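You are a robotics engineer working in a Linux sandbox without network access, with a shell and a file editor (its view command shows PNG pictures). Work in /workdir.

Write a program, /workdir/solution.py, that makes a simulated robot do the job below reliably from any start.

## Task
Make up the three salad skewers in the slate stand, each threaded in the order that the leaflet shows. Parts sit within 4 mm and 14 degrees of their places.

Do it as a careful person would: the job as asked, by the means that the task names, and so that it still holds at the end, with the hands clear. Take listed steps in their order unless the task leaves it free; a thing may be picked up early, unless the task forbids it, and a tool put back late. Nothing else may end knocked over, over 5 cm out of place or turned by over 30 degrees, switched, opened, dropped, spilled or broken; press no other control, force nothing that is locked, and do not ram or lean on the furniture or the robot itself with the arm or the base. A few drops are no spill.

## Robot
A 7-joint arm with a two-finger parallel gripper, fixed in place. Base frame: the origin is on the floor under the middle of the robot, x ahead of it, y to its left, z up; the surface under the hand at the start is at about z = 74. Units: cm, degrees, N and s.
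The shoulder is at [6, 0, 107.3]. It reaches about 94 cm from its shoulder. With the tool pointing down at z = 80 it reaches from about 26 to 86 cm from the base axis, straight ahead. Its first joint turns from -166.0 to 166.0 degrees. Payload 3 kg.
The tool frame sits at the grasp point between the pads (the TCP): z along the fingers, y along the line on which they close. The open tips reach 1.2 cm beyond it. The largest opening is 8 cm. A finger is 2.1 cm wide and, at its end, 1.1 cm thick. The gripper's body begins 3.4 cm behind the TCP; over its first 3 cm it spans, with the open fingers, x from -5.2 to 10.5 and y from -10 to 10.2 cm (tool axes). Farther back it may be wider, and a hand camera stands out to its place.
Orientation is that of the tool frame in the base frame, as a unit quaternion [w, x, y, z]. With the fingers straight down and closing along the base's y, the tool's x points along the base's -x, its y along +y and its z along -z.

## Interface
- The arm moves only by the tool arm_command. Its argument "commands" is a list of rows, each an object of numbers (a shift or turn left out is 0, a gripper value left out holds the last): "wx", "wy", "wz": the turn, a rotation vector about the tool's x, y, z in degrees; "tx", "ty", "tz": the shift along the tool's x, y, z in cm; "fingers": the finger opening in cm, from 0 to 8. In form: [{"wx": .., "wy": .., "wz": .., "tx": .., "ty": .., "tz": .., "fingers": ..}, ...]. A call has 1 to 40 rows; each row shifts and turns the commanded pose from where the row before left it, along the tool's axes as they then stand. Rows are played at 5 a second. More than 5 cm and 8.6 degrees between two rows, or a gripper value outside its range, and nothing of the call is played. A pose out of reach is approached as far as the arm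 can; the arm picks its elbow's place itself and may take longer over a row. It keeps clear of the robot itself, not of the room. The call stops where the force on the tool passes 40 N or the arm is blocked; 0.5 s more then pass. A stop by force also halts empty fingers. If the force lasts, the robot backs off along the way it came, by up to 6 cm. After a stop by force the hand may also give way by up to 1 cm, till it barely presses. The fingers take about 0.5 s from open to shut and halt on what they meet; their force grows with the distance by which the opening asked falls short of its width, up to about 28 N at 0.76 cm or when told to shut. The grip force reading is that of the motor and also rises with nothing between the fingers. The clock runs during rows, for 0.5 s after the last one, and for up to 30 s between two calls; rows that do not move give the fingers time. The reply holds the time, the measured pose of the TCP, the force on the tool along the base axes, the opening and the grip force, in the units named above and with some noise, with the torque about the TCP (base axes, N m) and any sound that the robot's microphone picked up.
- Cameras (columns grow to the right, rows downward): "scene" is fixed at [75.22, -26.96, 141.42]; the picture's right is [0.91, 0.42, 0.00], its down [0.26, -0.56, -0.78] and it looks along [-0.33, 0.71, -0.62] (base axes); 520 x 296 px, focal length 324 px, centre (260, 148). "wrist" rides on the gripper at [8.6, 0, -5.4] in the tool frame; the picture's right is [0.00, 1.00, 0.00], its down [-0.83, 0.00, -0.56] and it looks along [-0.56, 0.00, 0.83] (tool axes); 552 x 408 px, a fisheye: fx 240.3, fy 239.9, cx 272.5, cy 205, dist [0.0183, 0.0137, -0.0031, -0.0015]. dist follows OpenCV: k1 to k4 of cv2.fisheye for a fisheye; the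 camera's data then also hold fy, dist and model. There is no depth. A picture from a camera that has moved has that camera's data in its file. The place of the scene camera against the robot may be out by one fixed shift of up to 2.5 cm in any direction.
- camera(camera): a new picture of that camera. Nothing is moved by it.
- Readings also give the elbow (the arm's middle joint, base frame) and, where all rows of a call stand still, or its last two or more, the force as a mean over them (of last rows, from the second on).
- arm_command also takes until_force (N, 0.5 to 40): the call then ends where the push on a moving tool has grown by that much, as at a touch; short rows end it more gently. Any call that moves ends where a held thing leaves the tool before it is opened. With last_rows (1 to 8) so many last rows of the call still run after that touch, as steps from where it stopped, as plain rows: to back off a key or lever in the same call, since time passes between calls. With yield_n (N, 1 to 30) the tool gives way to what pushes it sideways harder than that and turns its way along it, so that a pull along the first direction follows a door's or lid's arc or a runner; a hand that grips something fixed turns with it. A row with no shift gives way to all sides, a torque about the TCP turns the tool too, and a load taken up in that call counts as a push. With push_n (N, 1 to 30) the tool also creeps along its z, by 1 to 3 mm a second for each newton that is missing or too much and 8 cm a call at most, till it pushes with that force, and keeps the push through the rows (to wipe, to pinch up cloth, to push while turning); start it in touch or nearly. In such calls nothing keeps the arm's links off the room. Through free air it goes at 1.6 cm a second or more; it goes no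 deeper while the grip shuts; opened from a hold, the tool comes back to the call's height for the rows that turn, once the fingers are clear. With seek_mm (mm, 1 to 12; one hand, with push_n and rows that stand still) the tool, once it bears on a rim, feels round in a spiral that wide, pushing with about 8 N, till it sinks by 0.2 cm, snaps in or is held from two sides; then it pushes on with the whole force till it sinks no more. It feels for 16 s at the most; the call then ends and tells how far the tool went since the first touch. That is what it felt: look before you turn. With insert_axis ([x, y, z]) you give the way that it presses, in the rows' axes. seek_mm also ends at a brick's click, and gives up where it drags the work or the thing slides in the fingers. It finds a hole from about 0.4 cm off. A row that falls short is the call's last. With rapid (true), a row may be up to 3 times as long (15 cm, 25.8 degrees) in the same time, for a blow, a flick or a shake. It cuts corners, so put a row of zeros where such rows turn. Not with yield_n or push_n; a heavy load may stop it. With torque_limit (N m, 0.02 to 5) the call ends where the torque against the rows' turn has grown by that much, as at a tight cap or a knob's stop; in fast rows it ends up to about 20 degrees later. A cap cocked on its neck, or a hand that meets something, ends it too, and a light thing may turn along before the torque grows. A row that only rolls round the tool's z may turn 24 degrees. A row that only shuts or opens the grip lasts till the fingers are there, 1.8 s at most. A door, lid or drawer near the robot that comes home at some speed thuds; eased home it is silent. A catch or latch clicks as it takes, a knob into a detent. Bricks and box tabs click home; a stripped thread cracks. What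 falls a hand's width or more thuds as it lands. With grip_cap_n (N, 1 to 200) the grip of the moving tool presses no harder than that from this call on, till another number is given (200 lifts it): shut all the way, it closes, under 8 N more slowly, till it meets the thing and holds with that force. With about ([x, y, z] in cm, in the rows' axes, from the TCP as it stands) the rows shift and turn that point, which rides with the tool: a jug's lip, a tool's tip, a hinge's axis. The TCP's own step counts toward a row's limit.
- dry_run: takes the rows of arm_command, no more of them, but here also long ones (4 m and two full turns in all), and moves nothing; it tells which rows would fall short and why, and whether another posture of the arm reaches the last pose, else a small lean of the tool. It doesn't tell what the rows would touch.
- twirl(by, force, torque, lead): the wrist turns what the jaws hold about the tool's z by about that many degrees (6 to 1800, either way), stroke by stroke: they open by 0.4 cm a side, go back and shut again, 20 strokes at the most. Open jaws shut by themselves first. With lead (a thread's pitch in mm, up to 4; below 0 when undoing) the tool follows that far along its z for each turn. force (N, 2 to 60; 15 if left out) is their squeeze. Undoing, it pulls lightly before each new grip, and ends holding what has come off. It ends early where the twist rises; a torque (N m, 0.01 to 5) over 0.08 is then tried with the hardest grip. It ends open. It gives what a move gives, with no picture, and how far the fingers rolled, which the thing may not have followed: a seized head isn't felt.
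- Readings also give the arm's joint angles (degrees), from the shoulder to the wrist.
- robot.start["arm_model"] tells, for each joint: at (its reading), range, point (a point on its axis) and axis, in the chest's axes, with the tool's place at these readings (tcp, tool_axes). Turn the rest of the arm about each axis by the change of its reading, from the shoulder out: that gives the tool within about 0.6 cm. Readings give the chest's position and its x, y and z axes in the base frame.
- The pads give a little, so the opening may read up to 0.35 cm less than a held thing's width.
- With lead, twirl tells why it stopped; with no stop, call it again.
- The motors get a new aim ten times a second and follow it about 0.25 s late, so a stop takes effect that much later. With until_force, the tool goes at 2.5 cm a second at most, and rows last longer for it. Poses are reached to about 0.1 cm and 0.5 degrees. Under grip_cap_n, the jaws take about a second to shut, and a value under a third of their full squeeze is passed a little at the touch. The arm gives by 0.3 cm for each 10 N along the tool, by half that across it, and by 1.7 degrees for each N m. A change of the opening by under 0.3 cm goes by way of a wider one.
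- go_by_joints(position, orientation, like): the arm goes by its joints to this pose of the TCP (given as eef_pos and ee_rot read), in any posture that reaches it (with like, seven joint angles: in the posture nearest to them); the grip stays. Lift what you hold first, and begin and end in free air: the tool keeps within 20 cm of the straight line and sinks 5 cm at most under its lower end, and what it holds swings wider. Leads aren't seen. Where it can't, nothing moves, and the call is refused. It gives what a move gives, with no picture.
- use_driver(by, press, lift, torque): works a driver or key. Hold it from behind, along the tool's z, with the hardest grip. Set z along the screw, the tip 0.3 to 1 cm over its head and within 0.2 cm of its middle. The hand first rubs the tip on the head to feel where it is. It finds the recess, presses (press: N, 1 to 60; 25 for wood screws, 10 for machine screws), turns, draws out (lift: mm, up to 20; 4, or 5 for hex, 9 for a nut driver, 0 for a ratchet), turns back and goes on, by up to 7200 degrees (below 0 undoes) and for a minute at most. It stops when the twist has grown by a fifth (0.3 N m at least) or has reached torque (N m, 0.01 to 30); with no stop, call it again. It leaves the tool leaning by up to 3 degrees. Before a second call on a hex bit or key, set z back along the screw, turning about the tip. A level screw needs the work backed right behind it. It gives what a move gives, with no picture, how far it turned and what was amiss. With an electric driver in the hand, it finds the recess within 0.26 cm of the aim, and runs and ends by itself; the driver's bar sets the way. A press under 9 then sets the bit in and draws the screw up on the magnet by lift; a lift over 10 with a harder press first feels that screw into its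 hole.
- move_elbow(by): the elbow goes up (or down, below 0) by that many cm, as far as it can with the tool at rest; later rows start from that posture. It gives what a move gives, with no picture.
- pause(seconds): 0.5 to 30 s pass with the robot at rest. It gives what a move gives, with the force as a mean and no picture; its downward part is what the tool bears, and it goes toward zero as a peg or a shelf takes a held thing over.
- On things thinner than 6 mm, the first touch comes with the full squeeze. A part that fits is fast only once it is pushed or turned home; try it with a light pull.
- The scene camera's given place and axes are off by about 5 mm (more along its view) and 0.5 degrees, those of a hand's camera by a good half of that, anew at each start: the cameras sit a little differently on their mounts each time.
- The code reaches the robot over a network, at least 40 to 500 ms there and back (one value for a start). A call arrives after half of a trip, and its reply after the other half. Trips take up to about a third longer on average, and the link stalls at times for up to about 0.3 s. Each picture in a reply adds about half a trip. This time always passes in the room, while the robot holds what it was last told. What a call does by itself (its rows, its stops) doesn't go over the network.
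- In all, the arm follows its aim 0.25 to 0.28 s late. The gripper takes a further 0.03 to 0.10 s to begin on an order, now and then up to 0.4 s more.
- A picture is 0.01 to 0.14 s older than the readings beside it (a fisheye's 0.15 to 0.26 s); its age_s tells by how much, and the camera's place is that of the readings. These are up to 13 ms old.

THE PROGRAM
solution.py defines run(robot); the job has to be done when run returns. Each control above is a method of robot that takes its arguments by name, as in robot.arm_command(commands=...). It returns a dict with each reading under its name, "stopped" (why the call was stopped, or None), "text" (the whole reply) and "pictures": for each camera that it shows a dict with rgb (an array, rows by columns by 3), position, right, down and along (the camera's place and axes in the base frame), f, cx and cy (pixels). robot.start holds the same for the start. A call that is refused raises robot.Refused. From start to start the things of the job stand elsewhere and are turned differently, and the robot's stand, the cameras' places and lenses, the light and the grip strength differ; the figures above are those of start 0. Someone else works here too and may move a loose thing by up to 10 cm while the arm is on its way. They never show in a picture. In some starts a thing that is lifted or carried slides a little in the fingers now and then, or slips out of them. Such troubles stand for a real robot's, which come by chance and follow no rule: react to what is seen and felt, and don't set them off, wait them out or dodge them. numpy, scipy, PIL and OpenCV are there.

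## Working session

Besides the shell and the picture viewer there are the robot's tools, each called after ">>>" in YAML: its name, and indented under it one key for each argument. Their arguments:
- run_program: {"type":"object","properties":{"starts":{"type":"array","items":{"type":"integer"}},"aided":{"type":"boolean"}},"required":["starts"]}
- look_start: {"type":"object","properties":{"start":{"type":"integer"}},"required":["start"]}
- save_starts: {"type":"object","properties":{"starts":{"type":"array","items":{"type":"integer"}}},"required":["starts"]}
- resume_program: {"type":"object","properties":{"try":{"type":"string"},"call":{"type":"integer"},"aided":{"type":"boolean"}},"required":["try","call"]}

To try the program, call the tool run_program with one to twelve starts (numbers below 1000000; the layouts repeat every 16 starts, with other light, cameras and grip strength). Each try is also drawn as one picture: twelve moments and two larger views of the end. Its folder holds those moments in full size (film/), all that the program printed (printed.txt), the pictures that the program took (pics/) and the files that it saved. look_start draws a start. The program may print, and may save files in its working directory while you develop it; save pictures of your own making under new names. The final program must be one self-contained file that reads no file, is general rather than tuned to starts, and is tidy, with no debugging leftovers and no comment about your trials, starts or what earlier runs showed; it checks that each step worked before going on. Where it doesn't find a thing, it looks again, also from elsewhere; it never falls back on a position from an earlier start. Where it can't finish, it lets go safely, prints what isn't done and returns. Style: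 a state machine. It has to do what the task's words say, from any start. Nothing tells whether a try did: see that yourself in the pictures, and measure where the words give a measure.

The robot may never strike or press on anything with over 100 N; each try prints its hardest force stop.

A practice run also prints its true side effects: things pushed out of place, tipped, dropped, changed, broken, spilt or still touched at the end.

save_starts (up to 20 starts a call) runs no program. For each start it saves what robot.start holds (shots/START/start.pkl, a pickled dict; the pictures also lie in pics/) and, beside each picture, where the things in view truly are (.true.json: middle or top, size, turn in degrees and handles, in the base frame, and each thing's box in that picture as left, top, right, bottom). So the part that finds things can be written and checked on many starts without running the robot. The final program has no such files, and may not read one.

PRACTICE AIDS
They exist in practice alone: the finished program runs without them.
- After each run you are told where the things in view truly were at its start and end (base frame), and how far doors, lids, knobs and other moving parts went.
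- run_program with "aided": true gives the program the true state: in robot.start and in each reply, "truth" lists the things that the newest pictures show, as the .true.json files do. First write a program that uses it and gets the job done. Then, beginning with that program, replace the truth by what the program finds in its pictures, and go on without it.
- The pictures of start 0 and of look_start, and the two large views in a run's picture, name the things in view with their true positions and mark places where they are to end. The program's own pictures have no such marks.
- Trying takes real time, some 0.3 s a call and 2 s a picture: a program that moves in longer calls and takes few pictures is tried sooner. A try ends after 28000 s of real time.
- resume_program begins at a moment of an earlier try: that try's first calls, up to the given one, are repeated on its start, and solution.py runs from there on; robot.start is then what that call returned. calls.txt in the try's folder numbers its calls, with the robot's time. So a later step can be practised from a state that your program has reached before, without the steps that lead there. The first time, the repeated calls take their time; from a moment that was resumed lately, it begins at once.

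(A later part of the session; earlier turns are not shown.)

```bash
cd /workdir && cat src/d_fine.py
```

```text
# ---------------------------------------------------------------- the exact lie of a piece

EDGE_RAYS = 60


@dataclass(eq=False)
class Piece:
    """A piece of food; the last column of axes runs along its bore."""
    name: str
    middle: np.ndarray
    axes: np.ndarray = field(default_factory=lambda: np.eye(3))
    doubt: float = 0.0              # that it is there at all, from 0 to 1
    tries: int = 0

    @property
    def kind(self):
        return KINDS[self.name]

    @property
    def bore(self):
        return self.axes[:, 2] * (1 if self.axes[2, 2] >= 0 else -1)

    @property
    def tilt(self):
        return float(np.degrees(np.arccos(min(self.bore[2], 1.0))))

    def surface(self):
        return self.middle + surface_points(self.kind) @ self.axes.T

    def width(self, direction):
        return np.ptp(direction @ self.surface().T, axis=-1)

    def solid(self):
        kind = self.kind
        return Solid(self.middle, self.axes, np.array([kind.radius, kind.radius, kind.height / 2]))

    def distance(self, points):
        q = (points - self.middle) @ self.axes
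        radius = norm(surface_points(self.kind)[:, :2]).max()
        d = np.stack([norm(q[..., :2]) - radius, np.abs(q[..., 2]) - self.kind.height / 2], -1)
        return norm(np.maximum(d, 0)) + np.minimum(d.max(-1), 0)

    def balls(self):
        return np.r_[self.middle, norm(surface_points(self.kind)).max()][None]

    def changed(self, by):
        return replace(self, middle=self.middle + by[:3], axes=turn(by[3:]) @ self.axes)


@functools.lru_cache
def surface_points(kind):
    if kind.shape == "cube":
        return np.array(list(itertools.product((-1, 1), repeat=3))) * kind.radius
    levels = np.array([-1, 1] if kind.shape == "disc" else [-1, -0.8, -0.55, -0.28, 0, 0.28, 0.55, 0.8, 1])
    radii = np.sqrt(kind.radius ** 2 - (kind.radius ** 2 - kind.end_radius ** 2) * levels ** 2)
    return np.vstack([r * heading(np.arange(0, 360, 15.0)) + level * kind.height / 2 * UP
                      for r, level in zip(radii, levels)])


def upright_pitch(axis):
    """The pitch of the hand at which a line with this direction in the tool frame is upright."""
    return wrap(np.degrees(np.arctan2(axis[..., 0], axis[..., 2])), 180)


def axes_along(bore):
    side = unit(np.cross(bore, [0.62, 0.78, 0.09]))
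    return np.stack([side, np.cross(bore, side), bore], -1)


def outside_outline(view, piece, pixels):
    """How many pixels each of these pixels lies outside the piece's outline in a view."""
    corners = view.project(piece.surface())
    corners = corners[cv2.convexHull(corners.astype(np.float32), returnPoints=False)[:, 0]]
    sides = unit(np.roll(corners, -1, 0) - corners)
    normals = np.c_[sides[:, 1], -sides[:, 0]]
    return (pixels @ normals.T - (corners * normals).sum(1)).max(1)


def edge_pixels(view, piece, leeway):
    """The piece's edge as the view shows it, within so many cm of the outline that is expected."""
    middle = view.project(piece.middle)
    per_cm = view.focal[0] / norm(piece.middle - view.origin)
    radii = np.arange(0, (1.8 * piece.kind.radius + leeway) * per_cm + 6, 0.5)
    rays = heading(np.arange(EDGE_RAYS) * 360.0 / EDGE_RAYS)[:, None, :2]
    pixels = middle + rays * radii[:, None]
    tint = read_pixels(view.tint(piece.name), pixels)
    colour = np.log(read_pixels(view.rgb, pixels) + 25)
    step = norm(ndimage.gaussian_filter1d(colour, 1.2, axis=1, order=1))
    inner, outer = (ndimage.uniform_filter1d(np.roll(tint, shift, 1), 5, axis=1) for shift in (5, -5))
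    near = np.abs(outside_outline(view, piece, pixels.reshape(-1, 2))).reshape(tint.shape) < leeway * per_cm
    strength = step * inner * (1 - 0.85 * outer) * near
    peak = strength.argmax(1)
    weights = (np.abs(np.arange(len(radii)) - peak[:, None]) <= 3) * step ** 2
    found = middle + rays[:, 0] * ((weights @ radii) / (weights.sum(1) + 1e-12))[:, None]
    return found[(strength.max(1) > 0.03) & view.shows_pixels(found)]


def bore_contrast(view, mouths, normals):
    """How much darker than all around it a view is at places where a bore may open."""
    ring = heading(np.arange(0, 360, 30.0))
    marks = np.vstack([0.38 * ring, 0.11 * ring[::2]])
    shade = np.log(view.sample(mouths[..., None, :] + marks @ np.swapaxes(axes_along(normals), -1, -2), view.hsv[2]) + 8)
    return shade[..., :12].reshape(shade.shape[:-1] + (4, 3)).mean(-1).min(-1) - shade[..., 12:].mean(-1)


def facing_end(view, piece):
    """The mouth of the bore that is turned to the camera, its direction, and how squarely it is."""
    facing = piece.bore @ unit(view.origin - piece.middle)
    normal = piece.bore * np.sign(facing)
    return piece.middle + normal * piece.kind.height / 2, normal, abs(facing)


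def bore_pixel(view, piece, leeway=0.35):
    """Where the bore's mouth shows, or None."""
    mouth, normal, facing = facing_end(view, piece)
    if facing < 0.25:
        return None
    u, v = grid(span(leeway, 0.035), span(leeway, 0.035))
    points = mouth + np.concatenate([u, v], -1) @ axes_along(normal)[:, :2].T
    contrast = bore_contrast(view, points, normal)
    if contrast.max() < 0.08:
        return None
    weights = np.maximum(contrast - 0.6 * contrast.max(), 0)
    return view.project(np.tensordot(weights, points, 2) / weights.sum())


def fitted(piece, views, edges, mouths, trust):
    """The piece moved to match edges and mouths; trust is how far each of its six values may be off."""
    def errors(x):
        moved = piece.changed(x * trust)
        parts = [outside_outline(view, moved, edge) / 1.2 for view, edge in zip(views, edges)]
        parts += [np.tile(view.project(facing_end(view, moved)[0]) - uv, 4) / 0.8
                  for view, uv in zip(views, mouths) if uv is not None]
        return np.concatenate(parts + [x])

    trust = np.asarray(trust, float)
    fit = least_squares(errors, np.zeros(6), loss="cauchy", max_nfev=30, ftol=1e-4)
    return piece.changed(fit.x * trust), fit.cost


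def likely_bore(views, piece):
    """The direction from a round piece's middle in which the views show a mouth most plainly."""
    k = np.arange(3000) + 0.5
    z = 1 - 2 * k / len(k)
    normals = heading(137.508 * k) * np.sqrt(1 - z * z)[:, None] + z[:, None] * UP
    scores = 0.0
    for view in views:
        facing = normals @ unit(view.origin - piece.middle)
        ends = normals * np.sign(facing)[:, None]
        contrast = bore_contrast(view, piece.middle + ends * piece.kind.height / 2, ends)
        scores = scores + np.clip(contrast - 0.1, -0.1, 0.5) * ramp(np.abs(facing), 0.15, 0.4)
    return normals[scores.argmax()]


def outline_match(view, piece, edge, within=1.6):
    """The share of a piece's outline along which the view shows its edge, within so many pixels."""
    return (np.abs(outside_outline(view, piece, edge)) < within).sum() / EDGE_RAYS


def bore_evidence(views, piece):
    """From below 0 (views that face the bore show none) to 1 for each view that shows it plainly."""
    total = 0.0
    for view in views:
        mouth, normal, facing = facing_end(view, piece)
        if facing > 0.2:
            total += (np.clip(bore_contrast(view, mouth, normal), 0, 0.3) - 0.05) * 4 * ramp(facing, 0.2, 0.5)
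    return total


def best_fit(views, starts, edges, trust, with_bore=False):
    results = []
    for start in starts:
        mouths = [bore_pixel(view, start) if with_bore else None for view in views]
        piece, cost = fitted(start, views, edges, mouths, trust)
        results.append((cost - (15 * bore_evidence(views, piece) if with_bore else 0), piece))
    return min(results, key=lambda result: result[0])[1]


def measure_upright(views, name, place, with_bore=True):
    """The piece near a place, if it stands with its bore upright; else None."""
    trust = (1, 1, 0.5, 0.01, 0.01, 45)
    starts = [Piece(name, place, turn(yaw * UP)) for yaw in ((0, 30, 60) if name == "cheese" else (0,))]
    piece = best_fit(views, starts, [edge_pixels(view, starts[0], 1.0) for view in views], trust)
    edges = [edge_pixels(view, piece, 0.35) for view in views]
    piece = best_fit(views, [piece], edges, trust, with_bore)
    match = np.mean([outline_match(view, piece, edge) for view, edge in zip(views, edges)])
    if not with_bore:
        LOG("top match", float(match))
        return piece if match > 0.4 else None
    return piece if match > 0.62 and bore_evidence(views, piece) > 0.6 * len(views) else None


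def measure_tilted(views, name, place):
    """The piece near a place, however it lies; None if the views show no such piece."""
    trust = (1, 1, 0.5, 45, 45, 45)
    flat = [turn(yaw * UP) for yaw in ((0, 30, 60) if name == "cheese" else (0,))]
    leaning = [turn(tilt * heading(yaw)) for tilt, yaws in ((90, range(0, 180, 45)), (40, range(0, 360, 90)))
               for yaw in yaws]
    edges = [edge_pixels(view, Piece(name, place), 1.3) for view in views]
    piece = best_fit(views, [Piece(name, place, axes) for axes in flat + leaning], edges, trust)
    edges = [edge_pixels(view, piece, 0.35) for view in views]
    piece = best_fit(views, [piece], edges, trust)
    if name == "cheese":
        guesses = [np.roll(piece.axes, k, 1) for k in range(3)]
    else:
        guesses = [piece.axes, axes_along(likely_bore(views, piece))]
    piece = best_fit(views, [Piece(name, piece.middle, axes) for axes in guesses], edges, trust, with_bore=True)
    match = np.mean([outline_match(view, piece, edge) for view, edge in zip(views, edges)])
    return piece if match > 0.55 else None


def measure_held(view, piece):
    """A held piece, which may have slid along its bore, as a view in the tool's frame shows it; or None."""
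    origin, level = np.zeros(3), turn(upright_pitch(piece.bore) * np.eye(3)[1])
    view, piece = view.relative_to(origin, level), moved(piece, origin, level.T)
    slid = [replace(piece, middle=piece.middle + slide * UP) for slide in np.arange(-0.1, 1.25, 0.1)]
    piece = max(slid, key=lambda guess: coverage(view, guess, 0.95)
                + outline_match(view, guess, edge_pixels(view, guess, 0.3)))
    piece, _ = fitted(piece, [view], [edge_pixels(view, piece, 0.3)], [bore_pixel(view, piece)], (0, 0.3, 0.3, 0, 0, 2))
    return moved(piece, origin, level) if coverage(view, piece) > 0.4 else None


def coverage(view, piece, scale=0.7):
    """The share of the view's pixels inside a piece's outline that have its colour."""
    points = piece.middle + scale * (piece.surface() - piece.middle)
    return float(view.sample(points, view.tint(piece.name)).mean())


def measure_cube(view, seat):
    """A threaded cube, from the four edges of its top face in a view from above."""
    def score(values, _):
        normals = heading(bearing(seat.axes[:, 0]) + values[:, 2:] + np.arange(0, 360, 90.0))[:, None]
        tops = seat.middle + np.insert(values[:, None, None, :2], 2, seat.kind.height / 2, -1)
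        edges = tops + seat.kind.radius * normals + span(0.8, 0.1)[:, None, None] * np.cross(UP, normals)
        inner, outer = (np.log(view.sample(edges + out * normals) + 25) for out in (-0.09, 0.09))
        tint = view.sample(edges - 0.15 * normals, view.tint(seat.name))
        return (np.tanh(norm(inner - outer) / 0.3) * (0.3 + 0.7 * tint)).mean((1, 2))

    (x, y, twist), _ = best_on_grid(score, (0, 0, 0), (0.4, 0.4, 45), (0.08, 0.08, 5), rivals=3)
    return seat.changed(np.array([x, y, 0, 0, 0, twist]))


# ---------------------------------------------------------------- skewers

@dataclass(eq=False)
class Skewer:
    """The first column of axes runs across the flat handle, the last from the handle to the tip."""
    middle: np.ndarray
    axes: np.ndarray

    @classmethod
    def between(cls, foot, tip, flat):
        up = unit(tip - foot)
        flat = unit(flat - up * (flat @ up))
        return cls((foot + tip) / 2, np.stack([flat, np.cross(up, flat), up], -1))

    @classmethod
    def standing(cls, place, flat):
        return cls.between(at_height(place, FOOT_Z), at_height(place, TIP_Z), flat)

    def point(self, from_foot):
        return self.middle + (from_foot - SKEWER_LENGTH / 2) * self.axes[:, 2]

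    @property
    def foot(self):
        return self.point(0.0)

    @property
    def tip(self):
        return self.point(SKEWER_LENGTH)

    def solid(self):
        return Solid(self.middle, self.axes, np.array([0.3, 0.3, SKEWER_LENGTH / 2]))

    def balls(self):
        """The room that it needs when carried, also if it slides down in the fingers."""
        return np.array([np.r_[self.point(length), 0.7] for length in np.arange(-1.5, SKEWER_LENGTH)])


def rod_likeness(strip, radius):
    """For each pixel: how much an upright bar around it differs from both sides and has an edge on each."""
    def beside(image, shift):
        return np.roll(image, -shift, 1), np.roll(image, shift, 1)

    differs = np.minimum(*(norm(strip - side) for side in beside(strip, radius + 8)))
    edge = np.tanh(norm(ndimage.gaussian_filter(strip, (1.5, 1.5, 0), order=(0, 1, 0))) / 1.5)
    edged = np.mean(beside(edge, radius), 0) - np.mean(beside(edge, radius + 8), 0)
    return (ndimage.uniform_filter1d(np.tanh(differs / 20), 2 * radius + 1, axis=1) + edged) / 2


def rod_offsets(view, skewer, bare_from, screens):
    """A direction across the view, and how far that way the rod's foot and tip lie; None if no rod shows."""
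    cell = 0.025
    side = unit(np.cross(skewer.axes[:, 2], view.origin - skewer.tip))
    lengths = np.arange(bare_from, SKEWER_LENGTH - 0.7, 0.1)
    line = skewer.point(lengths[:, None])
    seen = view.shows(line)
    for screen in screens:
        seen &= ~screen.hides(line, view.origin)
    if seen.sum() < 10:
        return None
    across = span(1.8, cell)
    strip = view.sample(line[seen, None] + across[:, None] * side, smooth=True)
    bar = rod_likeness(strip, round(ROD_RADIUS / cell))
    foot, tip = grid(span(0.6, 0.05), span(1.2, cell))
    columns = (foot + (tip - foot) * lengths[seen] / SKEWER_LENGTH - across[0]) / cell
    scores = ndimage.map_coordinates(bar, np.broadcast_arrays(np.arange(len(bar)), columns), order=1).mean(-1)
    scores = scores - np.median(scores) - 0.25 * foot[..., 0] ** 2
    if scores.max() < 0.15:
        return None
    weights = np.maximum(scores - 0.9 * scores.max(), 0)[..., None]
    return side, np.array([(weights * end).sum() for end in (foot, tip)]) / weights.sum()


def measure_skewer(views, skewer, bare_from, screens):
    """A standing skewer as two views from different sides show it; None if one of them doesn't."""
    for _ in range(2):
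        found = [rod_offsets(view, skewer, bare_from, hiding) for view, hiding in zip(views, screens)]
        if any(f is None for f in found):
            return None
        sides, offsets = (np.array(column) for column in zip(*found))
        foot, tip = np.c_[np.linalg.lstsq(sides[:, :2], offsets, rcond=None)[0].T, np.zeros(2)]
        skewer = Skewer.between(skewer.foot + foot, skewer.tip + tip, skewer.axes[:, 0])
    return skewer


def skewer_through(views, skewer, stack):
    """A skewer with little bare rod, from the place of its top piece; None if that doesn't tell."""
    top = len(stack) > 2 and measure_upright(views, stack[-1].name, stack[-1].middle, with_bore=False)
    if not top or norm(top.middle - stack[-1].middle) > 0.8:
        return None
    return Skewer.between(skewer.foot, skewer.foot + SKEWER_LENGTH * unit(top.middle - skewer.foot), skewer.axes[:, 0])


def measure_held_skewer(view, skewer):
    """A held skewer as a view in the tool's frame shows it; None if it doesn't."""
    found = rod_offsets(view, skewer, 0.5, ())
    if not found:
        return None
    side, offsets = found
    return replace(skewer, middle=skewer.middle + offsets.mean() * side)
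```

```bash
cd /workdir && cat src/e_arm.py src/f_plan.py
```

```text
# ---------------------------------------------------------------- poses, reach and clearance
# A pose is (x, y, z, yaw, pitch): the fingers point down, the hand camera looks towards yaw,
# and pitch leans the fingers that way. Arrays of poses have one pose in a row.

SHOULDER = np.array([6.0, 0.0, 107.3])
UPPER_ARM, FOREARM = 32.7, 39.3
WRIST_BACK, WRIST_ASIDE = 20.7, 8.8
NEAREST, REACH, FULL_STRETCH = 24.0, 70.5, 72.0     # from the shoulder to the wrist
YAW_RANGE = (-95.0, 185.0)          # counted from the direction in which the arm points
CLEAR_Z = COUNTER_Z + 30.0          # at which the hand is above all things
CAMERA_PLACE = np.array([8.6, 0.0, -5.4])
CAMERA_SIGHT = unit([-0.56, 0.0, 0.83])

BODY_BALLS = np.array(                                                  # x, y, z and radius in the tool frame
    [(0, y, -7.5, 5.3) for y in (-5.7, 5.7)] + [(0, y, -6.7, 3.3) for y in (-1.5, 0, 1.5)]      # housing
    + [(x, y, -4.4, 1.0) for x in (-1.2, 1.2) for y in (-9, -1.5, 0, 1.5, 9)]                   # its face
    + [(x, 0, z, 1.8) for x in (4, 6.3, 8.8) for z in (-5.6, -8.0)]                             # camera
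    + [(-3.6, y, z, 1.8) for y in (-0.7, 0.7) for z in (-5.4, -7.5)]                            # box on its back
    + [(x, -7.5, -13, 2.6) for x in (-1.3, 1.3)] + [(0, 8.5, -11.3, 2.0)]                       # handle and plug
    + [(0, 0, z, 4.7) for z in (-12, -16, -20)])                                                # last link


def pose(position, yaw, pitch=0.0):
    position = np.asarray(position, float)
    angles = [np.broadcast_to(a, position.shape[:-1])[..., None] for a in (yaw, pitch)]
    return np.concatenate([position, *angles], -1)


def raised(poses, height):
    return poses + height * np.eye(5)[2]


def tool_axes(yaw, pitch):
    yaw, pitch = np.broadcast_arrays(np.asarray(yaw, float), np.radians(pitch))
    y = heading(yaw + 90)
    z = heading(yaw) * np.sin(pitch)[..., None] - UP * np.cos(pitch)[..., None]
    return np.stack([np.cross(y, z), y, z], -1)


def pose_with(point, target, yaw, pitch):
    """The poses that bring a point of the tool frame to a target."""
    offset = (tool_axes(yaw, pitch) @ np.asarray(point, float)[..., None])[..., 0]
    return unwound(pose(target - offset, yaw, pitch))


def azimuth(poses):
    return np.degrees(np.arctan2(poses[..., 1] - SHOULDER[1], poses[..., 0] - SHOULDER[0]))


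def unwound(poses):
    """The same poses, with the yaw at which the last joint is nearest the middle of its range."""
    middle = azimuth(poses) + np.mean(YAW_RANGE)
    return pose(poses[..., :3], middle + wrap(poses[..., 3] - middle), poses[..., 4])


def wrist_of(poses):
    """The wrist's place, and the forearm's dip below the level, with the elbow up."""
    z = tool_axes(poses[..., 3], poses[..., 4])[..., 2]
    flange = poses[..., :3] - WRIST_BACK * z
    inward = -heading(azimuth(flange))
    wrist = flange + WRIST_ASIDE * unit(inward - z * (inward * z).sum(-1, keepdims=True))
    length = norm(wrist - SHOULDER)
    cosine = (FOREARM ** 2 + length ** 2 - UPPER_ARM ** 2) / (2 * FOREARM * length)
    dip = np.arccos(np.clip(cosine, -1, 1)) + np.arcsin((SHOULDER - wrist)[..., 2] / length)
    return wrist, np.degrees(dip) + 12


def stretch(poses):
    return norm(wrist_of(poses)[0] - SHOULDER)


def wrist_bend(poses):
    """The angle by which the hand points further down than the forearm; the wrist can flip over near 0."""
    wrist, dip = wrist_of(poses)
    z = tool_axes(poses[..., 3], poses[..., 4])[..., 2]
    return np.degrees(np.arctan2(-z[..., 2], (z * heading(azimuth(wrist))).sum(-1))) - dip


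def reachable(poses):
    length, turned = stretch(poses), poses[..., 3] - azimuth(poses)
    return ((length > NEAREST) & (length < FULL_STRETCH) & (wrist_bend(poses) > 3)
            & (turned > YAW_RANGE[0]) & (turned < YAW_RANGE[1]))


def within_reach(poses, slack=1.5):
    """The same poses, moved in or out if they are at or beyond an end of the arm's reach."""
    length = stretch(poses)
    excess = length - np.clip(length, NEAREST + slack, REACH - slack)
    return pose(poses[..., :3] - 1.05 * excess[..., None] * heading(azimuth(poses)), poses[..., 3], poses[..., 4])


def looking_at(target, yaw, pitch, distance):
    return within_reach(pose_with(CAMERA_PLACE + distance * CAMERA_SIGHT, target, yaw, pitch))


def finger_points(*openings):
    """Points on the fingers, as balls without a radius; each opening may be an array."""
    thickness = {1.2: 1.1, 0.0: 1.6, -1.0: 2.1, -2.3: 2.65}
    shut = np.array([(x, side * out * thick, z, 0.0) for side in (-1, 1) for x in (-1.05, 0, 1.05)
                     for z, thick in thickness.items() for out in (0.001, 1)])
    apart = np.sign(shut) * [0, 0.5, 0, 0]
    return np.concatenate([shut + apart * np.asarray(opening)[..., None, None] for opening in openings], -2)


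def ball_clearance(centres, radii, solids, floor=COUNTER_Z):
    room = centres[..., 2] - floor - radii
    low, high = centres.reshape(-1, 3).min(0), centres.reshape(-1, 3).max(0)
    for solid in solids:
        if solid.distance((low + high) / 2) < norm(high - low) / 2 + np.max(radii) + 3:
            room = np.minimum(room, solid.distance(centres) - radii)
    return room.min(-1)


def tool_clearance(poses, balls, solids, floor=COUNTER_Z):
    """The least distance from balls (x, y, z, radius) of the tool frame to the floor and the solids."""
    centres = poses[:, None, :3] + balls[..., :3] @ tool_axes(poses[:, 3], poses[:, 4]).transpose(0, 2, 1)
    return ball_clearance(centres, balls[..., 3], solids, floor)


def forearm_balls(poses):
    """Centres for the wrist and the forearm's shell on its left; both swing round the hand as the elbow drifts."""
    z = tool_axes(poses[:, 3], poses[:, 4])[..., 2]
    wrist, dip = wrist_of(poses)
    flange, dip = poses[:, :3] - WRIST_BACK * z, np.radians(dip)[:, None]
    inward = unit(wrist - flange)
    root = wrist + 24 * (UP * np.sin(dip) - heading(azimuth(wrist)) * np.cos(dip))
    lean = np.arcsin((z * heading(azimuth(wrist) + 90)).sum(-1, keepdims=True))
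    centres = []
    for swing in 0.8 * lean + np.radians([-25, 0, 25])[:, None, None]:
        offset = inward * np.cos(swing) + np.cross(z, inward) * np.sin(swing)
        for left, back in itertools.product((0, 5, 10), (0, 0.25, 0.5)):
            centres.append((1 - back) * (flange + WRIST_ASIDE * offset + left * np.cross(z, offset)) + back * root)
    return np.stack(centres, 1)


def body_clearance(poses, solids):
    """The same as tool_clearance for the gripper's body, the camera, the wrist and the forearm."""
    return np.minimum(tool_clearance(poses, BODY_BALLS, solids), ball_clearance(forearm_balls(poses), 5.3, solids))


def poses_between(a, b, step, turn_step):
    """Poses from a (left out) to b; the first and the last step are short."""
    n = int(np.ceil(max(norm((b - a)[:3]) / step, norm((b - a)[3:]) / turn_step, 1e-6)))
    shares = np.r_[0.5, np.ones(n - 1), 0.5] if n > 1 else np.ones(1)
    return a + (b - a) * (np.cumsum(shares) / shares.sum())[:, None]


# ---------------------------------------------------------------- the robot

class Trouble(Exception):
    """A step did not work out."""


class Arm:
    def __init__(self, robot):
        self.robot = robot
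        self.mount = np.zeros(6)
        self.read(robot.start)

    def read(self, reply):
        w, x, y, z = reply["ee_rot"]
        self.position = np.array(reply["eef_pos"], float)
        self.axes = Rotation.from_quat([x, y, z, w]).as_matrix()
        self.gap = reply["finger_gap"]
        self.joints = np.array(reply["joint angles"], float)
        expected = azimuth(self.position) - self.joints[6]
        yaw = expected + wrap(bearing(self.axes[:, 1]) - 90 - expected)
        pitch = np.degrees(np.arctan2(self.axes[:, 2] @ heading(yaw), -self.axes[2, 2]))
        self.pose = pose(self.position, yaw, pitch)

    def play(self, rows, **options):
        """Play rows; gives the reason if they were stopped."""
        for first in range(0, len(rows), 40):
            reply = self.robot.arm_command(commands=rows[first:first + 40], **options)
            self.read(reply)
            if reply["stopped"]:
                return reply["stopped"]
        return None

    def rows_along(self, way, step=4.6, turn_step=8.0):
        rows, position, axes = [], self.position, self.axes
        for a, b in zip([self.pose, *way], way):
            for p in poses_between(a, b, step, turn_step):
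                next_axes = tool_axes(p[3], p[4])
                spin = np.degrees(Rotation.from_matrix(axes.T @ next_axes).as_rotvec())
                spin *= min(1.0, 1.06 * turn_step / (norm(spin) + 1e-9))
                values = np.r_[(p[:3] - position) @ axes, spin]
                rows.append(dict(zip(("tx", "ty", "tz", "wx", "wy", "wz"), map(float, values))))
                position, axes = p[:3], axes @ turn(spin)
        return rows

    def follow(self, way, step=4.6, opening=None):
        rows = self.rows_along(way, step) + [{"tx": 0.0}] * 2
        if opening is not None:
            rows[0]["fingers"] = float(opening)
        stopped = self.play(rows)
        if stopped:
            raise Trouble(f"a move was stopped: {stopped}")
        if norm((self.pose - way[-1]) / [1.5, 1.5, 1.5, 3, 3]) > 1:
            raise Trouble("a move fell short")

    def can_follow(self, way):
        return "would fall short" not in self.robot.dry_run(commands=self.rows_along(way, 15.0, 25.0)[:40])

    def shift(self, by, step=2.0, **options):
        """Go straight without turning; gives the reason if it was stopped."""
        n = int(np.ceil(norm(by) / step + 1e-6))
        row = dict(zip(("tx", "ty", "tz"), map(float, by @ self.axes / n)))
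        return self.play([row] * n, **options)

    def rise(self, z):
        """Go straight up to a height, as far as the arm can."""
        if self.position[2] < z:
            self.shift((z - self.position[2]) * UP)

    def raise_elbow(self):
        """Bring the elbow back on top if it has swung aside."""
        if abs(self.joints[2]) > 25:
            with contextlib.suppress(self.robot.Refused):
                self.read(self.robot.move_elbow(by=20))

    def untwist(self):
        """Take up the plain posture, high over the counter, if the wrist or the shoulder has flipped over."""
        if max(abs(self.joints[2]), abs(self.joints[4])) > 100:
            self.rise(CLEAR_Z)
            yaw = float(azimuth(self.pose))
            x, y, z, w = Rotation.from_matrix(tool_axes(yaw, 0.0)).as_quat().tolist()
            self.read(self.robot.go_by_joints(position=at_height(SHOULDER + 42 * heading(yaw), CLEAR_Z).tolist(),
                                              orientation=[w, x, y, z], like=[yaw, -15, 0, 140, 0, 55, 0]))

    def place(self, point):
        """Where a point of the tool frame is now."""
        return self.position + self.axes @ point

    def in_world(self, thing):
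        return moved(thing, self.position, self.axes)

    def in_hand(self, thing):
        """A thing in the tool frame, centred between the fingers."""
        middle = (thing.middle - self.position) @ self.axes
        return replace(thing, middle=middle * [1, 0, 1], axes=self.axes.T @ thing.axes)

    def trim(self, target, point=np.zeros(3), within=0.05):
        """Bring a point of the tool frame exactly to a target close by."""
        for _ in range(7):
            error = target - self.place(point)
            if norm(error[:2]) < within and abs(error[2]) < 2 * within:
                return
            if self.shift(error, 0.5):
                raise Trouble("the hand met something")

    def grip(self, opening, force=200):
        self.play([{"fingers": float(opening)}, {"tx": 0.0}, {"tx": 0.0}], grip_cap_n=force)

    def look(self):
        return View(self.robot.camera(camera="wrist")["pictures"]["wrist"], self.mount, self.gap)


# ---------------------------------------------------------------- what is known of the counter

class Scene:
    def __init__(self):
        self.stand = self.board = self.holder = self.leaflet = None
        self.spare = []                     # skewers in the holder
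        self.planted = [None] * 3           # skewers in the stand, from the left
        self.stacks = [[], [], []]          # the pieces on each of them
        self.approved = [False] * 3         # whether each was seen to be complete and upright
        self.loose = []                     # pieces that lie about
        self.bumps = []                     # poses that the hand did not get into as planned

    def is_mapped(self):
        return all((self.stand, self.board, self.holder, self.leaflet))

    def socket(self, index):
        return replace(self.stand, top=self.stand.point((index - 1) * SOCKET_PITCH))

    def seat(self, index, name):
        """Where the next piece comes to rest on a skewer."""
        length = HANDLE_LENGTH + sum(piece.kind.height for piece in self.stacks[index]) + KINDS[name].height / 2
        return Piece(name, self.planted[index].point(length), turn(self.stand.yaw * UP))

    def twist(self, piece):
        """By how much a threaded piece is turned from square to the stand."""
        return wrap(bearing(piece.axes[:, 0]) - self.stand.yaw, 90)

    def is_cramped(self, piece):
        """Whether the skewers, once they stand, leave the hand or the stretched arm little room at a loose piece."""
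        room = 25.0 if norm((piece.middle - SHOULDER)[:2]) > 82.0 else 9.0
        return replace(self.stand, size=(2 * SOCKET_PITCH, 0.0)).outside(piece.middle) < room

    def neighbour(self, piece):
        """The nearest untried piece that may leave the fingers no room at this one, or None."""
        near = [other for other in self.likely() if not other.tries and norm(other.middle - piece.middle) < 6.5]
        return min(near, key=lambda other: norm(other.middle - piece.middle), default=None)

    def platforms(self):
        return self.board, self.stand, self.holder

    def screens(self):
        """What can hide a piece that lies about."""
        blocks = [block.solid(0.3) for block in (self.stand, self.holder) if block]
        stacked = [piece.solid() for stack in self.stacks for piece in stack]
        return blocks + stacked + ([self.leaflet] if self.leaflet else [])

    def wanted(self):
        """How many pieces of each kind are still to be threaded."""
        return collections.Counter(layer[index] for index, stack in enumerate(self.stacks) for layer in LAYERS[len(stack):])

    def likely(self):
        """The loose pieces that are plainly there, and as many doubtful ones as are still wanted."""
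        wanted = self.wanted()
        for piece in sorted(self.loose, key=lambda piece: piece.doubt):
            if piece.doubt < (0.42 if wanted[piece.name] > 0 else 0.2):
                wanted[piece.name] -= 1
                yield piece

    def lacking(self):
        return self.wanted() - collections.Counter(piece.name for piece in self.likely())

    def things(self, without=None):
        """All that stands on the counter but the board."""
        rods = [skewer.solid() for skewer in self.spare + self.planted if skewer and skewer is not without]
        return self.screens() + rods + [piece for piece in self.likely() if piece is not without]

    def solids(self, without=None):
        return self.things(without) + ([self.board.solid(np.array([0.25, 0.25, 0.0]))] if self.board else [])

    def shyness(self, poses):
        """The cost of poses for being like one that the hand did not get into."""
        return sum(12 * ramp(norm((poses - bump) / [1, 1, 1, 25, 25]), 1.2, 0.2) for bump in self.bumps)

    def note(self, seen, target):
        """Take in what a close look at a target shows around it; the stand's reflection looks like an olive."""
        unconfirmed = [old for old in self.loose if old is not target]
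        for piece in seen:
            same = [old for old in self.loose if old.name == piece.name and norm(old.middle - piece.middle) < 1.5]
            mirrored = piece.name == "olive" and min(self.stand.outside(piece.middle), self.holder.outside(piece.middle)) < 4
            if not same and not mirrored and not is_perched(piece) and piece.doubt < 0.4:
                self.loose.append(replace(piece, tries=1))
            for old in same[:1]:
                if old in unconfirmed and old.doubt > 0 and piece.doubt < 0.3:
                    old.middle = piece.middle
            unconfirmed = [old for old in unconfirmed if old not in same]
        for old in unconfirmed:
            if norm(old.middle - target.middle) < 4 and old.doubt > 0.2:
                old.doubt += 0.1

    def make_room(self, piece):
        """Correct the rough places of neighbours that seem to overlap a measured piece."""
        for other in self.loose:
            apart, least = at_height(other.middle - piece.middle, 0), other.kind.radius + piece.kind.radius
            if other is not piece and norm(apart) < least:
                other.middle = other.middle + unit(apart) * (least - norm(apart))

    def rested(self, piece):
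        """Where a measured piece is if it doesn't reach into what it lies on."""
        points = piece.surface()
        return piece.middle + np.clip((floor_height(points, self.platforms(), 0.3) - points[:, 2]).max(), 0, 0.3) * UP

    def spot(self, views, middle, half, perched=False):
        """The pieces that the views show on the counter and the board; if perched, also on the stand and the holder."""
        platforms = self.platforms() if perched else [self.board]
        found = spot_pieces(views, middle, self.stand.yaw, half, platforms, self.screens())
        return [Piece(name, place, doubt=1 - score) for name, place, score in found]


def is_perched(piece):
    """Whether a piece lies on the stand or the holder."""
    return piece.middle[2] > COUNTER_Z + STAND_SIZE[2]


# ---------------------------------------------------------------- plans

YAWS = np.arange(0, 360, 15.0)
PITCHES = np.arange(-50, 31, 5.0)   # at which the fingertips reach the counter before the body does
THREADING_PITCH = (-26.0, 6.0)      # at which the camera sees both the held piece's bore and the rod
RIGHTS_ITSELF = 14.0                # a piece that is set down leaning by no more than this
PINCH_TURNS = 26.0                  # a cube that is askew to the pads by no more than this


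def route(here, goal, solids, load):
    """Up, across and down, as low as is clear; None if there is no such way."""
    for z in np.arange(max(here[2], goal[2]), 114, 2.0):
        a, b = (within_reach(raised(p, z - p[2]), 0) for p in (here, goal))
        line = np.linspace(a, b, 9)
        direct = np.allclose(within_reach(line, 0), line, atol=0.2) and wrist_bend(line).min() > 2
        way = [a, b] if direct else [a, *within_reach(pose(line[::2, :3], line[::2, 3]), 4), b]
        path = np.vstack([way[0], *(poses_between(p, q, 1.5, 6) for p, q in zip(way, way[1:]))])
        if min(body_clearance(path, solids).min(), tool_clearance(path, load, solids).min()) > 1.2:
            return [p for p, q in zip(way + [goal], [here] + way) if norm(p - q) > 0.01] or [goal]
    return None


def strain(poses, here, solids):
    """The cost of poses for long turns, tight room and a stretched arm; infinite where they are no good."""
    room, length = body_clearance(poses, solids), stretch(poses)
    cost = (np.abs(poses[:, 3] - here[3]) / 200 + 2 * ramp(room, 2.0, 0.3) + 60 * ramp(room, 0.3, -0.1)
            + ramp(wrist_bend(poses), 15, 3) + ramp(length, REACH - 3, REACH) + 8 * ramp(length, REACH, FULL_STRETCH))
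    return np.where(reachable(poses) & (room > -0.1), cost, np.inf)


def ranked(poses, costs, count=8):
    """The indices of the cheapest poses that differ from each other."""
    costs, best = costs.copy(), []
    while len(best) < count and len(costs) and np.isfinite(costs.min()):
        best.append(costs.argmin())
        costs[norm((poses - poses[best[-1]]) / [3, 3, 3, 10, 4]) < 1] = np.inf
    return best


def lookouts(scene, here, target, taken):
    """Poses for a close look at a target, best first, from other sides than the views taken."""
    poses = np.vstack([looking_at(target, YAWS, pitch, distance)
                       for pitch, distance in ((20, 15), (5, 13), (-10, 15), (-25, 15), (20, 24), (0, 26), (-20, 26))])
    axes = tool_axes(poses[:, 3], poses[:, 4])
    eyes = poses[:, :3] + axes @ CAMERA_PLACE
    sight = unit(target - eyes)
    steepness = 0.78 if len(taken) < 2 else 0.62
    cost = strain(poses, here, scene.solids()) + norm(target - eyes) / 4 + 10 * np.abs(sight[:, 2] + steepness)
    if taken:
        sides = np.array([bearing(target - view.origin) for view in taken])
        apart = np.abs(wrap(np.degrees(np.arctan2(sight[:, 1], sight[:, 0]))[:, None] - sides)).min(1)
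        cost += np.where(apart < 90, ((90 - apart) / 30) ** 2, (apart - 90) / 20)
    hidden = [any(screen.hides(target - 0.7 * UP, eye) for screen in scene.screens()) for eye in eyes]
    clear = (tool_clearance(poses, finger_points(8), scene.solids()) > 1.5) & (body_clearance(poses, scene.solids()) > 1.5)
    seen_at = (sight[:, None] @ axes)[:, 0]
    off_centre = np.degrees(norm(seen_at - CAMERA_SIGHT))
    cost[~clear | (seen_at[:, 0] < -0.68) | (off_centre > 28)] = np.inf
    return poses[ranked(poses, cost + off_centre / 15 + 10 * np.array(hidden))]


@dataclass
class Grasp:
    pose: np.ndarray
    opening: float
    put_pitch: float        # at which the piece is set down first; NaN if it can go straight to its skewer
    square: bool            # if not, the piece will turn between the fingers


def fingertip_drop(pitch):
    """How far the fingertips reach below the TCP."""
    return 1.2 * np.cos(np.radians(pitch)) + 1.05 * np.abs(np.sin(np.radians(pitch)))


def grasp_yaws(piece):
    """Yaws for a grasp, and by how much the fingers are then askew to the piece's flat faces."""
    yaws = np.arange(0, 360, 5.0)
    if piece.kind.shape == "cube":
        return bearing(piece.axes[:, np.abs(piece.axes[2]).argmin()]) + yaws, np.abs(wrap(yaws, 90))
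    if piece.tilt < 8:
        return yaws, 0 * yaws
    return bearing(piece.bore) + yaws, np.abs(wrap(yaws, 90)) * (piece.kind.shape == "disc")


def grasps(scene, here, piece):
    """Ways to take a piece, best first: to thread it, to set it upright, or only to get it into the open."""
    kind = piece.kind
    has_flanks = kind.shape == "cube" or (kind.shape == "disc" and piece.tilt < 8)
    deepest = 0.65 + kind.height / 2 if has_flanks else 1.0
    yaws, askews = grasp_yaws(piece)
    side, play, pitch, x, z = combinations(np.flatnonzero(askews <= 30), (1.2, 0.6), PITCHES, span(0.6, 0.2),
                                           np.arange(0, deepest + 0.01, 0.1))
    yaw, askew, width = yaws[side], askews[side], piece.width(heading(yaws + 90))[side]
    place = np.stack([x, 0 * x, z], -1)
    poses = pose_with(place, piece.middle, yaw, pitch)
    bore = piece.bore @ tool_axes(yaw, pitch)
    put = np.clip(upright_pitch(bore), PITCHES[0], PITCHES[-1])
    down = tool_axes(yaw, put)[:, 2]
    lean = np.degrees(np.arccos(np.minimum(np.abs((down * bore).sum(1)), 1)))
    fall = fingertip_drop(put) + 0.1 - kind.height / 2 + (down * place).sum(1)
    square = (askew == 0) & (width < 2 * kind.radius + 0.25)
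    direct = square & (piece.tilt < 8) & (pitch > THREADING_PITCH[0]) & (pitch < THREADING_PITCH[1])
    rights = square & (lean < RIGHTS_ITSELF)
    put = np.select([direct, rights], [np.nan, put], pitch)
    cost = np.select([direct, rights], [np.abs(pitch + 5) / 15, 8 + lean / 3 + 8 * np.maximum(fall, 0)],
                     24 + np.abs(pitch) / 15 + askew / 3 + 6 * ~square)
    cost += 2 * (z + np.abs(x) - play) + 6 * np.maximum(z - 1, 0) + 6 * np.maximum(np.abs(x) - 0.4, 0)
    cost += np.abs(poses[:, 3] - here[3]) / 200
    cost += scene.shyness(poses)
    usable = reachable(poses) & (poses[:, 2] - fingertip_drop(pitch) > piece.surface()[:, 2].min() - 0.1)

    things, solids = scene.things(without=piece), scene.solids(without=piece)
    totals = np.full(len(cost), np.inf)
    order = np.flatnonzero(usable)[cost[usable].argsort()]
    for first in range(0, len(order), 500):
        part = order[first:first + 500]
        if cost[part[0]] > totals.min() + 1:
            break
        fingers = finger_points(width[part], width[part] + play[part])
        free = tool_clearance(poses[part], fingers, solids) > 0.12
        if free.any():
            part, aside = part[free], tool_clearance(poses[part[free]], fingers[free], things, floor=0.0)
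            totals[part] = cost[part] + 5 * ramp(aside, 1.0, 0.1) + strain(poses[part], here, solids)
    return [Grasp(poses[i], width[i] + play[i], put[i], square[i]) for i in ranked(poses, totals)]


def resting_poses(scene, here, held, pitch):
    """Poses that set a held piece down on an open part of the board, best first."""
    u, v, yaw = combinations(span(10, 2.5), span(10, 2.5), YAWS)
    spots = scene.board.point(u[:, None], v[:, None])
    piece = moved(held, np.zeros(3), tool_axes(0.0, pitch))
    poses = pose_with(held.middle, spots, yaw, pitch)
    poses[:, 2] = scene.board.top[2] + max(-piece.surface()[:, 2].min(), fingertip_drop(pitch) + 0.05)
    room = ball_clearance(spots[:, None] + UP, 0.0, scene.things(), floor=0.0)
    cost = (strain(poses, here, scene.solids()) + 6 * ramp(room, 7, 2) + ramp(scene.board.outside(spots), -8, -4)
            + np.abs(norm((spots - SHOULDER)[:, :2]) - 55) / 6)
    cost[tool_clearance(poses, finger_points(2, 6), scene.things(), floor=0.0) < 1.0] = np.inf
    if piece.tilt > RIGHTS_ITSELF:          # it will still lie, so there must be room to tip it up afterwards
        tipping = [pose_with(0.6 * UP, spots + UP, yaw + bearing(piece.bore) + side, steep)
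                   for side in (0, 180) for steep in PITCHES[[0, -1]]]
        cost += np.min([strain(grips, here, scene.solids()) for grips in tipping], 0).clip(max=20)
    return poses[ranked(poses, cost)]


def threading_depth(scene, level, seat):
    """How far a piece can be led down from the pose at which its lower face is level with the tip."""
    depths = np.arange(seat.kind.height + 0.8, TIP_Z - seat.middle[2] + seat.kind.height / 2 - 0.3, 0.1)
    clear = body_clearance(np.array([raised(level, -depth) for depth in depths]), scene.solids()) > 0.3
    return depths[max(np.cumprod(clear).sum() - 1, 0)]


def squaring_poses(scene, here, cube):
    """Poses, best first, in which the hand leans so far that it reaches past the rod to a threaded cube."""
    twist = scene.twist(cube)
    aim = scene.stand.yaw + (twist / 2 if abs(twist) > PINCH_TURNS else 0)
    yaw, pitch, short = combinations(aim + np.arange(0, 360, 90), np.arange(-80, 61, 2.5), np.linspace(0, 1, 5))
    place = cube.middle - (short * np.sign(pitch))[:, None] * heading(yaw) + (fingertip_drop(pitch) - 0.7)[:, None] * UP
    poses = unwound(pose(place, yaw, pitch))
    room = np.min([body_clearance(raised(poses, height), scene.solids()) for height in range(10)], 0)
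    length, turned = stretch(poses), poses[:, 3] - azimuth(poses)
    usable = (room > 0.1) & (length > NEAREST) & (length < REACH) & (turned > YAW_RANGE[0]) & (turned < YAW_RANGE[1])
    cost = (2 * short + 4 * ramp(room, 1.2, 0.1) + np.abs(pitch) / 30 + np.maximum(10 - wrist_bend(poses), 0) / 8
            + np.abs(poses[:, 3] - here[3]) / 200)
    return poses[ranked(poses, np.where(usable, cost + scene.shyness(poses), np.inf))]
```

```bash
cd /workdir && cat dbg.py rec.py dev.py inject3.py inject3a.py ed.py; ls runs | tail -30; ls runs/048_start576 runs/048_start576/pix | head -80
```

```text
np.set_printoptions(precision=2,suppress=True,linewidth=200)
_n=[0]; _lines=[]; _rec=[None,None]; _snap=[]
def LOG(*a):
    r=_rec[0]
    _lines.append('[%d p%d] '%(len(r.log)-1,sum(l[0]=='camera' for l in r.log))+' '.join('%.2f'%x if isinstance(x,float) else str(x) for x in a))
_print=print
def print(*a):
    LOG('!!',*a); j=_rec[1]; _snap.append((len(_rec[0].log)-1,copy.deepcopy(dict(scene=vars(j.scene),held=j.held,target=j.target,pose=j.arm.pose,socket=j.socket)))); _n[0]+=1
    if _n[0]<=2 or a[0][:3] in('Not','The'): _print('[%d]'%(len(_rec[0].log)-1),*[str(x)[:90] for x in a],_n[0])
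def run(robot):
    import traceback
    robot=Recorder(robot); _rec[0]=robot
    job=Job(robot); _rec[1]=job
    try: job.run()
    except Exception: _print(traceback.format_exc()[-1500:])
    open('dbg.txt','w').write('\n'.join(_lines)+'\n'); robot.save()
    sc=job.scene
    def plain(x):
        if isinstance(x,(Piece,Skewer,Block,Solid)): return ('@',type(x).__name__,{k:plain(v) for k,v in vars(x).items()})
        if isinstance(x,dict): return {k:plain(v) for k,v in x.items()}
        if isinstance(x,list): return [plain(v) for v in x]
        return x
    _pickle.dump({i:plain(d) for i,d in _snap},open('snap.pkl','wb'))
    _pickle.dump(dict(mount=job.arm.mount,blocks=[b and (b.top,b.yaw) for b in (sc.stand,sc.board,sc.holder)]),open('meta.pkl','wb'))


import pickle as _pickle
class Recorder:
    def __init__(s, robot):
        s._r=robot; s.start=robot.start; s.Refused=robot.Refused; s.log=[('start',{},s._strip(robot.start))]; s.truth=robot.start.get('truth'); s.last=robot.start
    def _strip(s,rep):
        return dict(rep)
    def __getattr__(s,name):
        f=getattr(s._r,name)
        def call(**k):
            rep=f(**k); s.log.append((name,k,s._strip(rep))); s.last=rep
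            if rep.get('truth') is not None: s.truth=rep['truth']
            return rep
        return call
    def save(s):
        out=[]
        for n,k,rep in s.log:
            rep=dict(rep); rep['pictures']={c:{a:b for a,b in p.items() if a!='rgb'} for c,p in (rep.get('pictures') or {}).items()}
            out.append((n,k,rep))
        _pickle.dump(out,open('log.pkl','wb'))
import sys,glob,json,pickle,os
_src=''.join(open(f).read() for f in sorted(glob.glob('/workdir/src/*.py')))
open('/tmp/sol_mod.py','w').write(_src); sys.path.insert(0,'/tmp')
import sol_mod as S
from sol_mod import *
from tile import tile
np.set_printoptions(precision=2,suppress=True,linewidth=170)
def loadview(path,mount=None):
    p=json.load(open(path.replace('.png','.json')));p['rgb']=cv2.imread(path)[...,::-1].copy();return View(p,mount)
def bgr(I): return np.clip(I[...,::-1],0,255).astype(np.uint8).copy()
def dataset(s):
    d=pickle.load(open('/workdir/cache.pkl','rb'))[s]
    return [loadview(f,d['mount']) for f in d['files'][1:]],Block(d['top'],d['yaw'],STAND_SIZE),d['truth']
def closeups():
    out=[]
    for d in sorted(glob.glob('/workdir/runs/011_*')+glob.glob('/workdir/runs/012_*')):
        m=pickle.load(open(d+'/meta.pkl','rb')); L=pickle.load(open(d+'/log.pkl','rb'))
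        T=[t for n,k,rep in L for t in rep.get('truth') or []]
        names=dict(zip([i for i,l in enumerate(L) if l[0] in('start','camera')],sorted(glob.glob(d+'/pi[cx]*/*_wrist.png'),key=lambda f:int(os.path.basename(f).split('_')[0]))))
        blocks=[Block(t,y,s) for (t,y),s in zip(m['blocks'],(STAND_SIZE,BOARD_SIZE,HOLDER_SIZE))]
        if d.endswith('start5'): blocks[1].top=blocks[1].top+4.2*blocks[1].across
        for name,c,files in m['meta']:
            t=min((t for t in T if name in t['name']),key=lambda t:norm(np.array(t['centre'])-c))
            if norm(np.array(t['centre'])-c)>2: t=None
            out.append(dict(dir=d,name=name,c=c,files=[names[f] for f in files],truth=t,mount=m['mount'],blocks=blocks))
    return out
def draw_piece(w,p,edge=None,half=45,size=210):
    u,v=w.project(p.middle).astype(int); I=np.pad(w.rgb,((60,60),(60,60),(0,0)))[v-half+60:v+half+60,u-half+60:u+half+60]
    if p.name=='olive': I=255*(I/255)**.6
    k=size/(2*half); I=cv2.resize(bgr(I),(size,size),interpolation=cv2.INTER_CUBIC); f=lambda q:((q-[u-half,v-half]+.5)*k-.5)
    cv2.polylines(I,[(cv2.convexHull(f(w.project(p.surface())).astype(np.float32))*16).astype(np.int32)],True,(255,255,0),1,cv2.LINE_AA,4)
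    m,n,fc=facing_end(w,p); cv2.circle(I,tuple((f(w.project(m))*16).astype(int)),30,(255,0,255),-1,cv2.LINE_AA,4)
    if edge is not None:
        for e in edge: cv2.circle(I,tuple(f(e).round().astype(int)),1,(0,0,0),-1)
    return I
def sheet(ims,cols,path='/workdir/v/o.png'):
    ims=list(ims)
    while len(ims)%cols: ims.append(ims[0]*0)
    cv2.imwrite(path,np.vstack([np.hstack(ims[i:i+cols]) for i in range(0,len(ims),cols)]))
import re
class Run:
    def __init__(s,d):
        if not os.path.isdir(d): d=sorted(glob.glob(f'/workdir/runs/{d}'))[-1]
        s.d=d; s.L=pickle.load(open(d+'/log.pkl','rb')); m=pickle.load(open(d+'/meta.pkl','rb')); s.mount=m['mount']
        s.stand,s.board,s.holder=[b and Block(*b,z) for b,z in zip(m['blocks'],(STAND_SIZE,BOARD_SIZE,HOLDER_SIZE))]
        idx=[i for i,l in enumerate(s.L) if l[0]=='start' or l[0]=='camera' and l[1]['camera']=='wrist']
        s.files=dict(zip(idx,sorted(glob.glob(d+'/pi[cx]*/*_wrist.png'),key=lambda f:int(os.path.basename(f).split('_')[0]))))
        s.lines=[(int(re.match(r'\[(\d+)',l).group(1)),l.split('] ',1)[1].strip()) for l in open(d+'/dbg.txt') if l.startswith('[')]
    def reading(s,i):
        while 'eef_pos' not in s.L[i][2]: i-=1
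        return s.L[i][2]
    def arm(s,i):
        a=Arm.__new__(Arm); a.read(s.reading(i)); return a
    def pic(s,i,back=0):
        return [k for k in s.files if k<=i][-1-back]
    def view(s,i,back=0):
        k=s.pic(i,back); v=loadview(s.files[k],s.mount); v.gap=s.reading(k)['finger_gap']; return v
    def truth(s,i):
        while not s.L[i][2].get('truth'): i-=1
        return s.L[i][2]['truth']
    def near(s,i,name,p):
        T=[t for t in s.truth(i) if name in t['name']]
        return min(T,key=lambda t:norm(np.array(t['centre'])-p)) if T else None
def nums(t): return np.array([float(x) for x in re.findall(r'-?\d+\.\d*|nan',t)])

def snap(R,i):
    def back(x):
        if isinstance(x,tuple) and len(x)==3 and isinstance(x[0],str) and x[0]=='@': return getattr(S,x[1])(**{k:back(v) for k,v in x[2].items()})
        if isinstance(x,dict): return {k:back(v) for k,v in x.items()}
        if isinstance(x,list): return [back(v) for v in x]
        return x
    d=back(pickle.load(open(R.d+'/snap.pkl','rb'))[i]); sc=Scene(); vars(sc).update(d['scene']); d['scene']=sc; return d

class Coll(Run):
    def __init__(s,d):
        Run.__init__(s,d); s.meta=pickle.load(open(s.d+'/collect.pkl','rb')); s.n=int(s.d.split('start')[1])
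        s.scene=sc=Scene(); sc.stand,sc.board,sc.holder=s.stand,s.board,s.holder; sc.leaflet=s.meta['leaflet'] and Solid(*s.meta['leaflet'])
        s.P=[]
        for n,k,rep in s.L:
            for t in rep.get('truth') or []:
                nm=[x for x in KINDS if x in t['name']]; c=np.array(t['centre'])
                if nm and not any(norm(p.middle-c)<1 for p in s.P): s.P.append(Piece(nm[0],c,turn(t['yaw']*UP)@turn([t['tilt'],0,0])))
    def survey(s): return [s.view(i) for i in s.meta['survey']]
def colls(pat='033_*'): return [Coll(d) for d in sorted(glob.glob('/workdir/runs/'+pat))]
S.LOG=lambda *a:None
S.Scene.bumps=[]

# development only: drops one skewer somewhere on its way to the stand
_plain=Recorder.__getattr__; _rng=np.random.default_rng(); _which=int(_rng.choice([0,0,1,1,2])); _done=[]
def _injecting(s,name):
    call=_plain(s,name)
    if name!='arm_command': return call
    def wrapped(**k):
        job=_rec[1]; rows=k['commands']
        if not _done and isinstance(job.held,Skewer) and job.socket==_which and list(k)==['commands'] and len(rows)>4 and job.arm.place(job.held.foot)[2]>79:
            j=int(_rng.integers(1,len(rows)-1)); rows=[dict(r) for r in rows[:j+2]]; rows[j]['fingers']=1.2
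            call(commands=rows+[{'tx':0.}]*3); rep=dict(call(commands=[{'fingers':0.}]+[{'tx':0.}]*5))
            LOG('INJECT',job.socket,np.array(rep['eef_pos'])); rep['stopped']='injected slip'; _done.append(len(s.log)); return rep
        return call(**k)
    return wrapped
Recorder.__getattr__=_injecting

_choose=Job.choose
def choose(self):
    if not _done: return _choose(self)
    LOG('surveyed')
    T=[t for n,k,rep in _rec[0].log[_done[0]:] for t in rep.get('truth') or [] if t['name']=='steel skewer' and t['centre'][2]<80]
    if T:
        t=T[-1]; _print({k:v for k,v in t.items() if k!='box'}); views=[]
        for _ in range(4):
            with contextlib.suppress(Trouble): views.append(self.look_from(lookouts(self.scene,self.arm.pose,np.array(t['centre']),views)))
        LOG('close',len(views))
    return None
Job.choose=choose
Job.finish=lambda self:None
def sub(p,a,b):
    p='/workdir/src/'+p; s=open(p).read(); assert s.count(a)==1,(p,a,s.count(a)); open(p,'w').write(s.replace(a,b))
046_start542
046_start543
046_start544
046_start547
046_start551
046_start554
047_start560
047_start561
047_start562
047_start563
047_start564
047_start565
047_start566
047_start567
047_start568
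047_start569
047_start570
047_start571
048_start576
048_start577
048_start578
048_start579
048_start581
048_start582
048_start583
048_start584
048_start585
048_start587
048_start589
048_start590
runs/048_start576:
calls.txt
dbg.txt
film
film.png
log.pkl
meta.pkl
pix
printed.txt
snap.pkl
solution.py

runs/048_start576/pix:
000_scene.json
000_scene.png
000_wrist.json
000_wrist.png
001_wrist.json
001_wrist.png
002_scene.json
002_scene.png
005_wrist.json
005_wrist.png
010_wrist.json
010_wrist.png
014_wrist.json
014_wrist.png
018_wrist.json
018_wrist.png
023_wrist.json
023_wrist.png
028_wrist.json
028_wrist.png
033_wrist.json
033_wrist.png
036_wrist.json
036_wrist.png
040_wrist.json
040_wrist.png
043_wrist.json
043_wrist.png
047_wrist.json
047_wrist.png
050_wrist.json
050_wrist.png
053_wrist.json
053_wrist.png
057_wrist.json
057_wrist.png
060_wrist.json
060_wrist.png
064_wrist.json
064_wrist.png
068_wrist.json
068_wrist.png
072_wrist.json
072_wrist.png
087_wrist.json
087_wrist.png
091_wrist.json
091_wrist.png
115_wrist.json
115_wrist.png
119_wrist.json
119_wrist.png
122_wrist.json
122_wrist.png
125_wrist.json
125_wrist.png
129_wrist.json
129_wrist.png
132_wrist.json
132_wrist.png
135_wrist.json
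135_wrist.png
138_wrist.json
138_wrist.png
142_wrist.json
142_wrist.png
146_wrist.json
```

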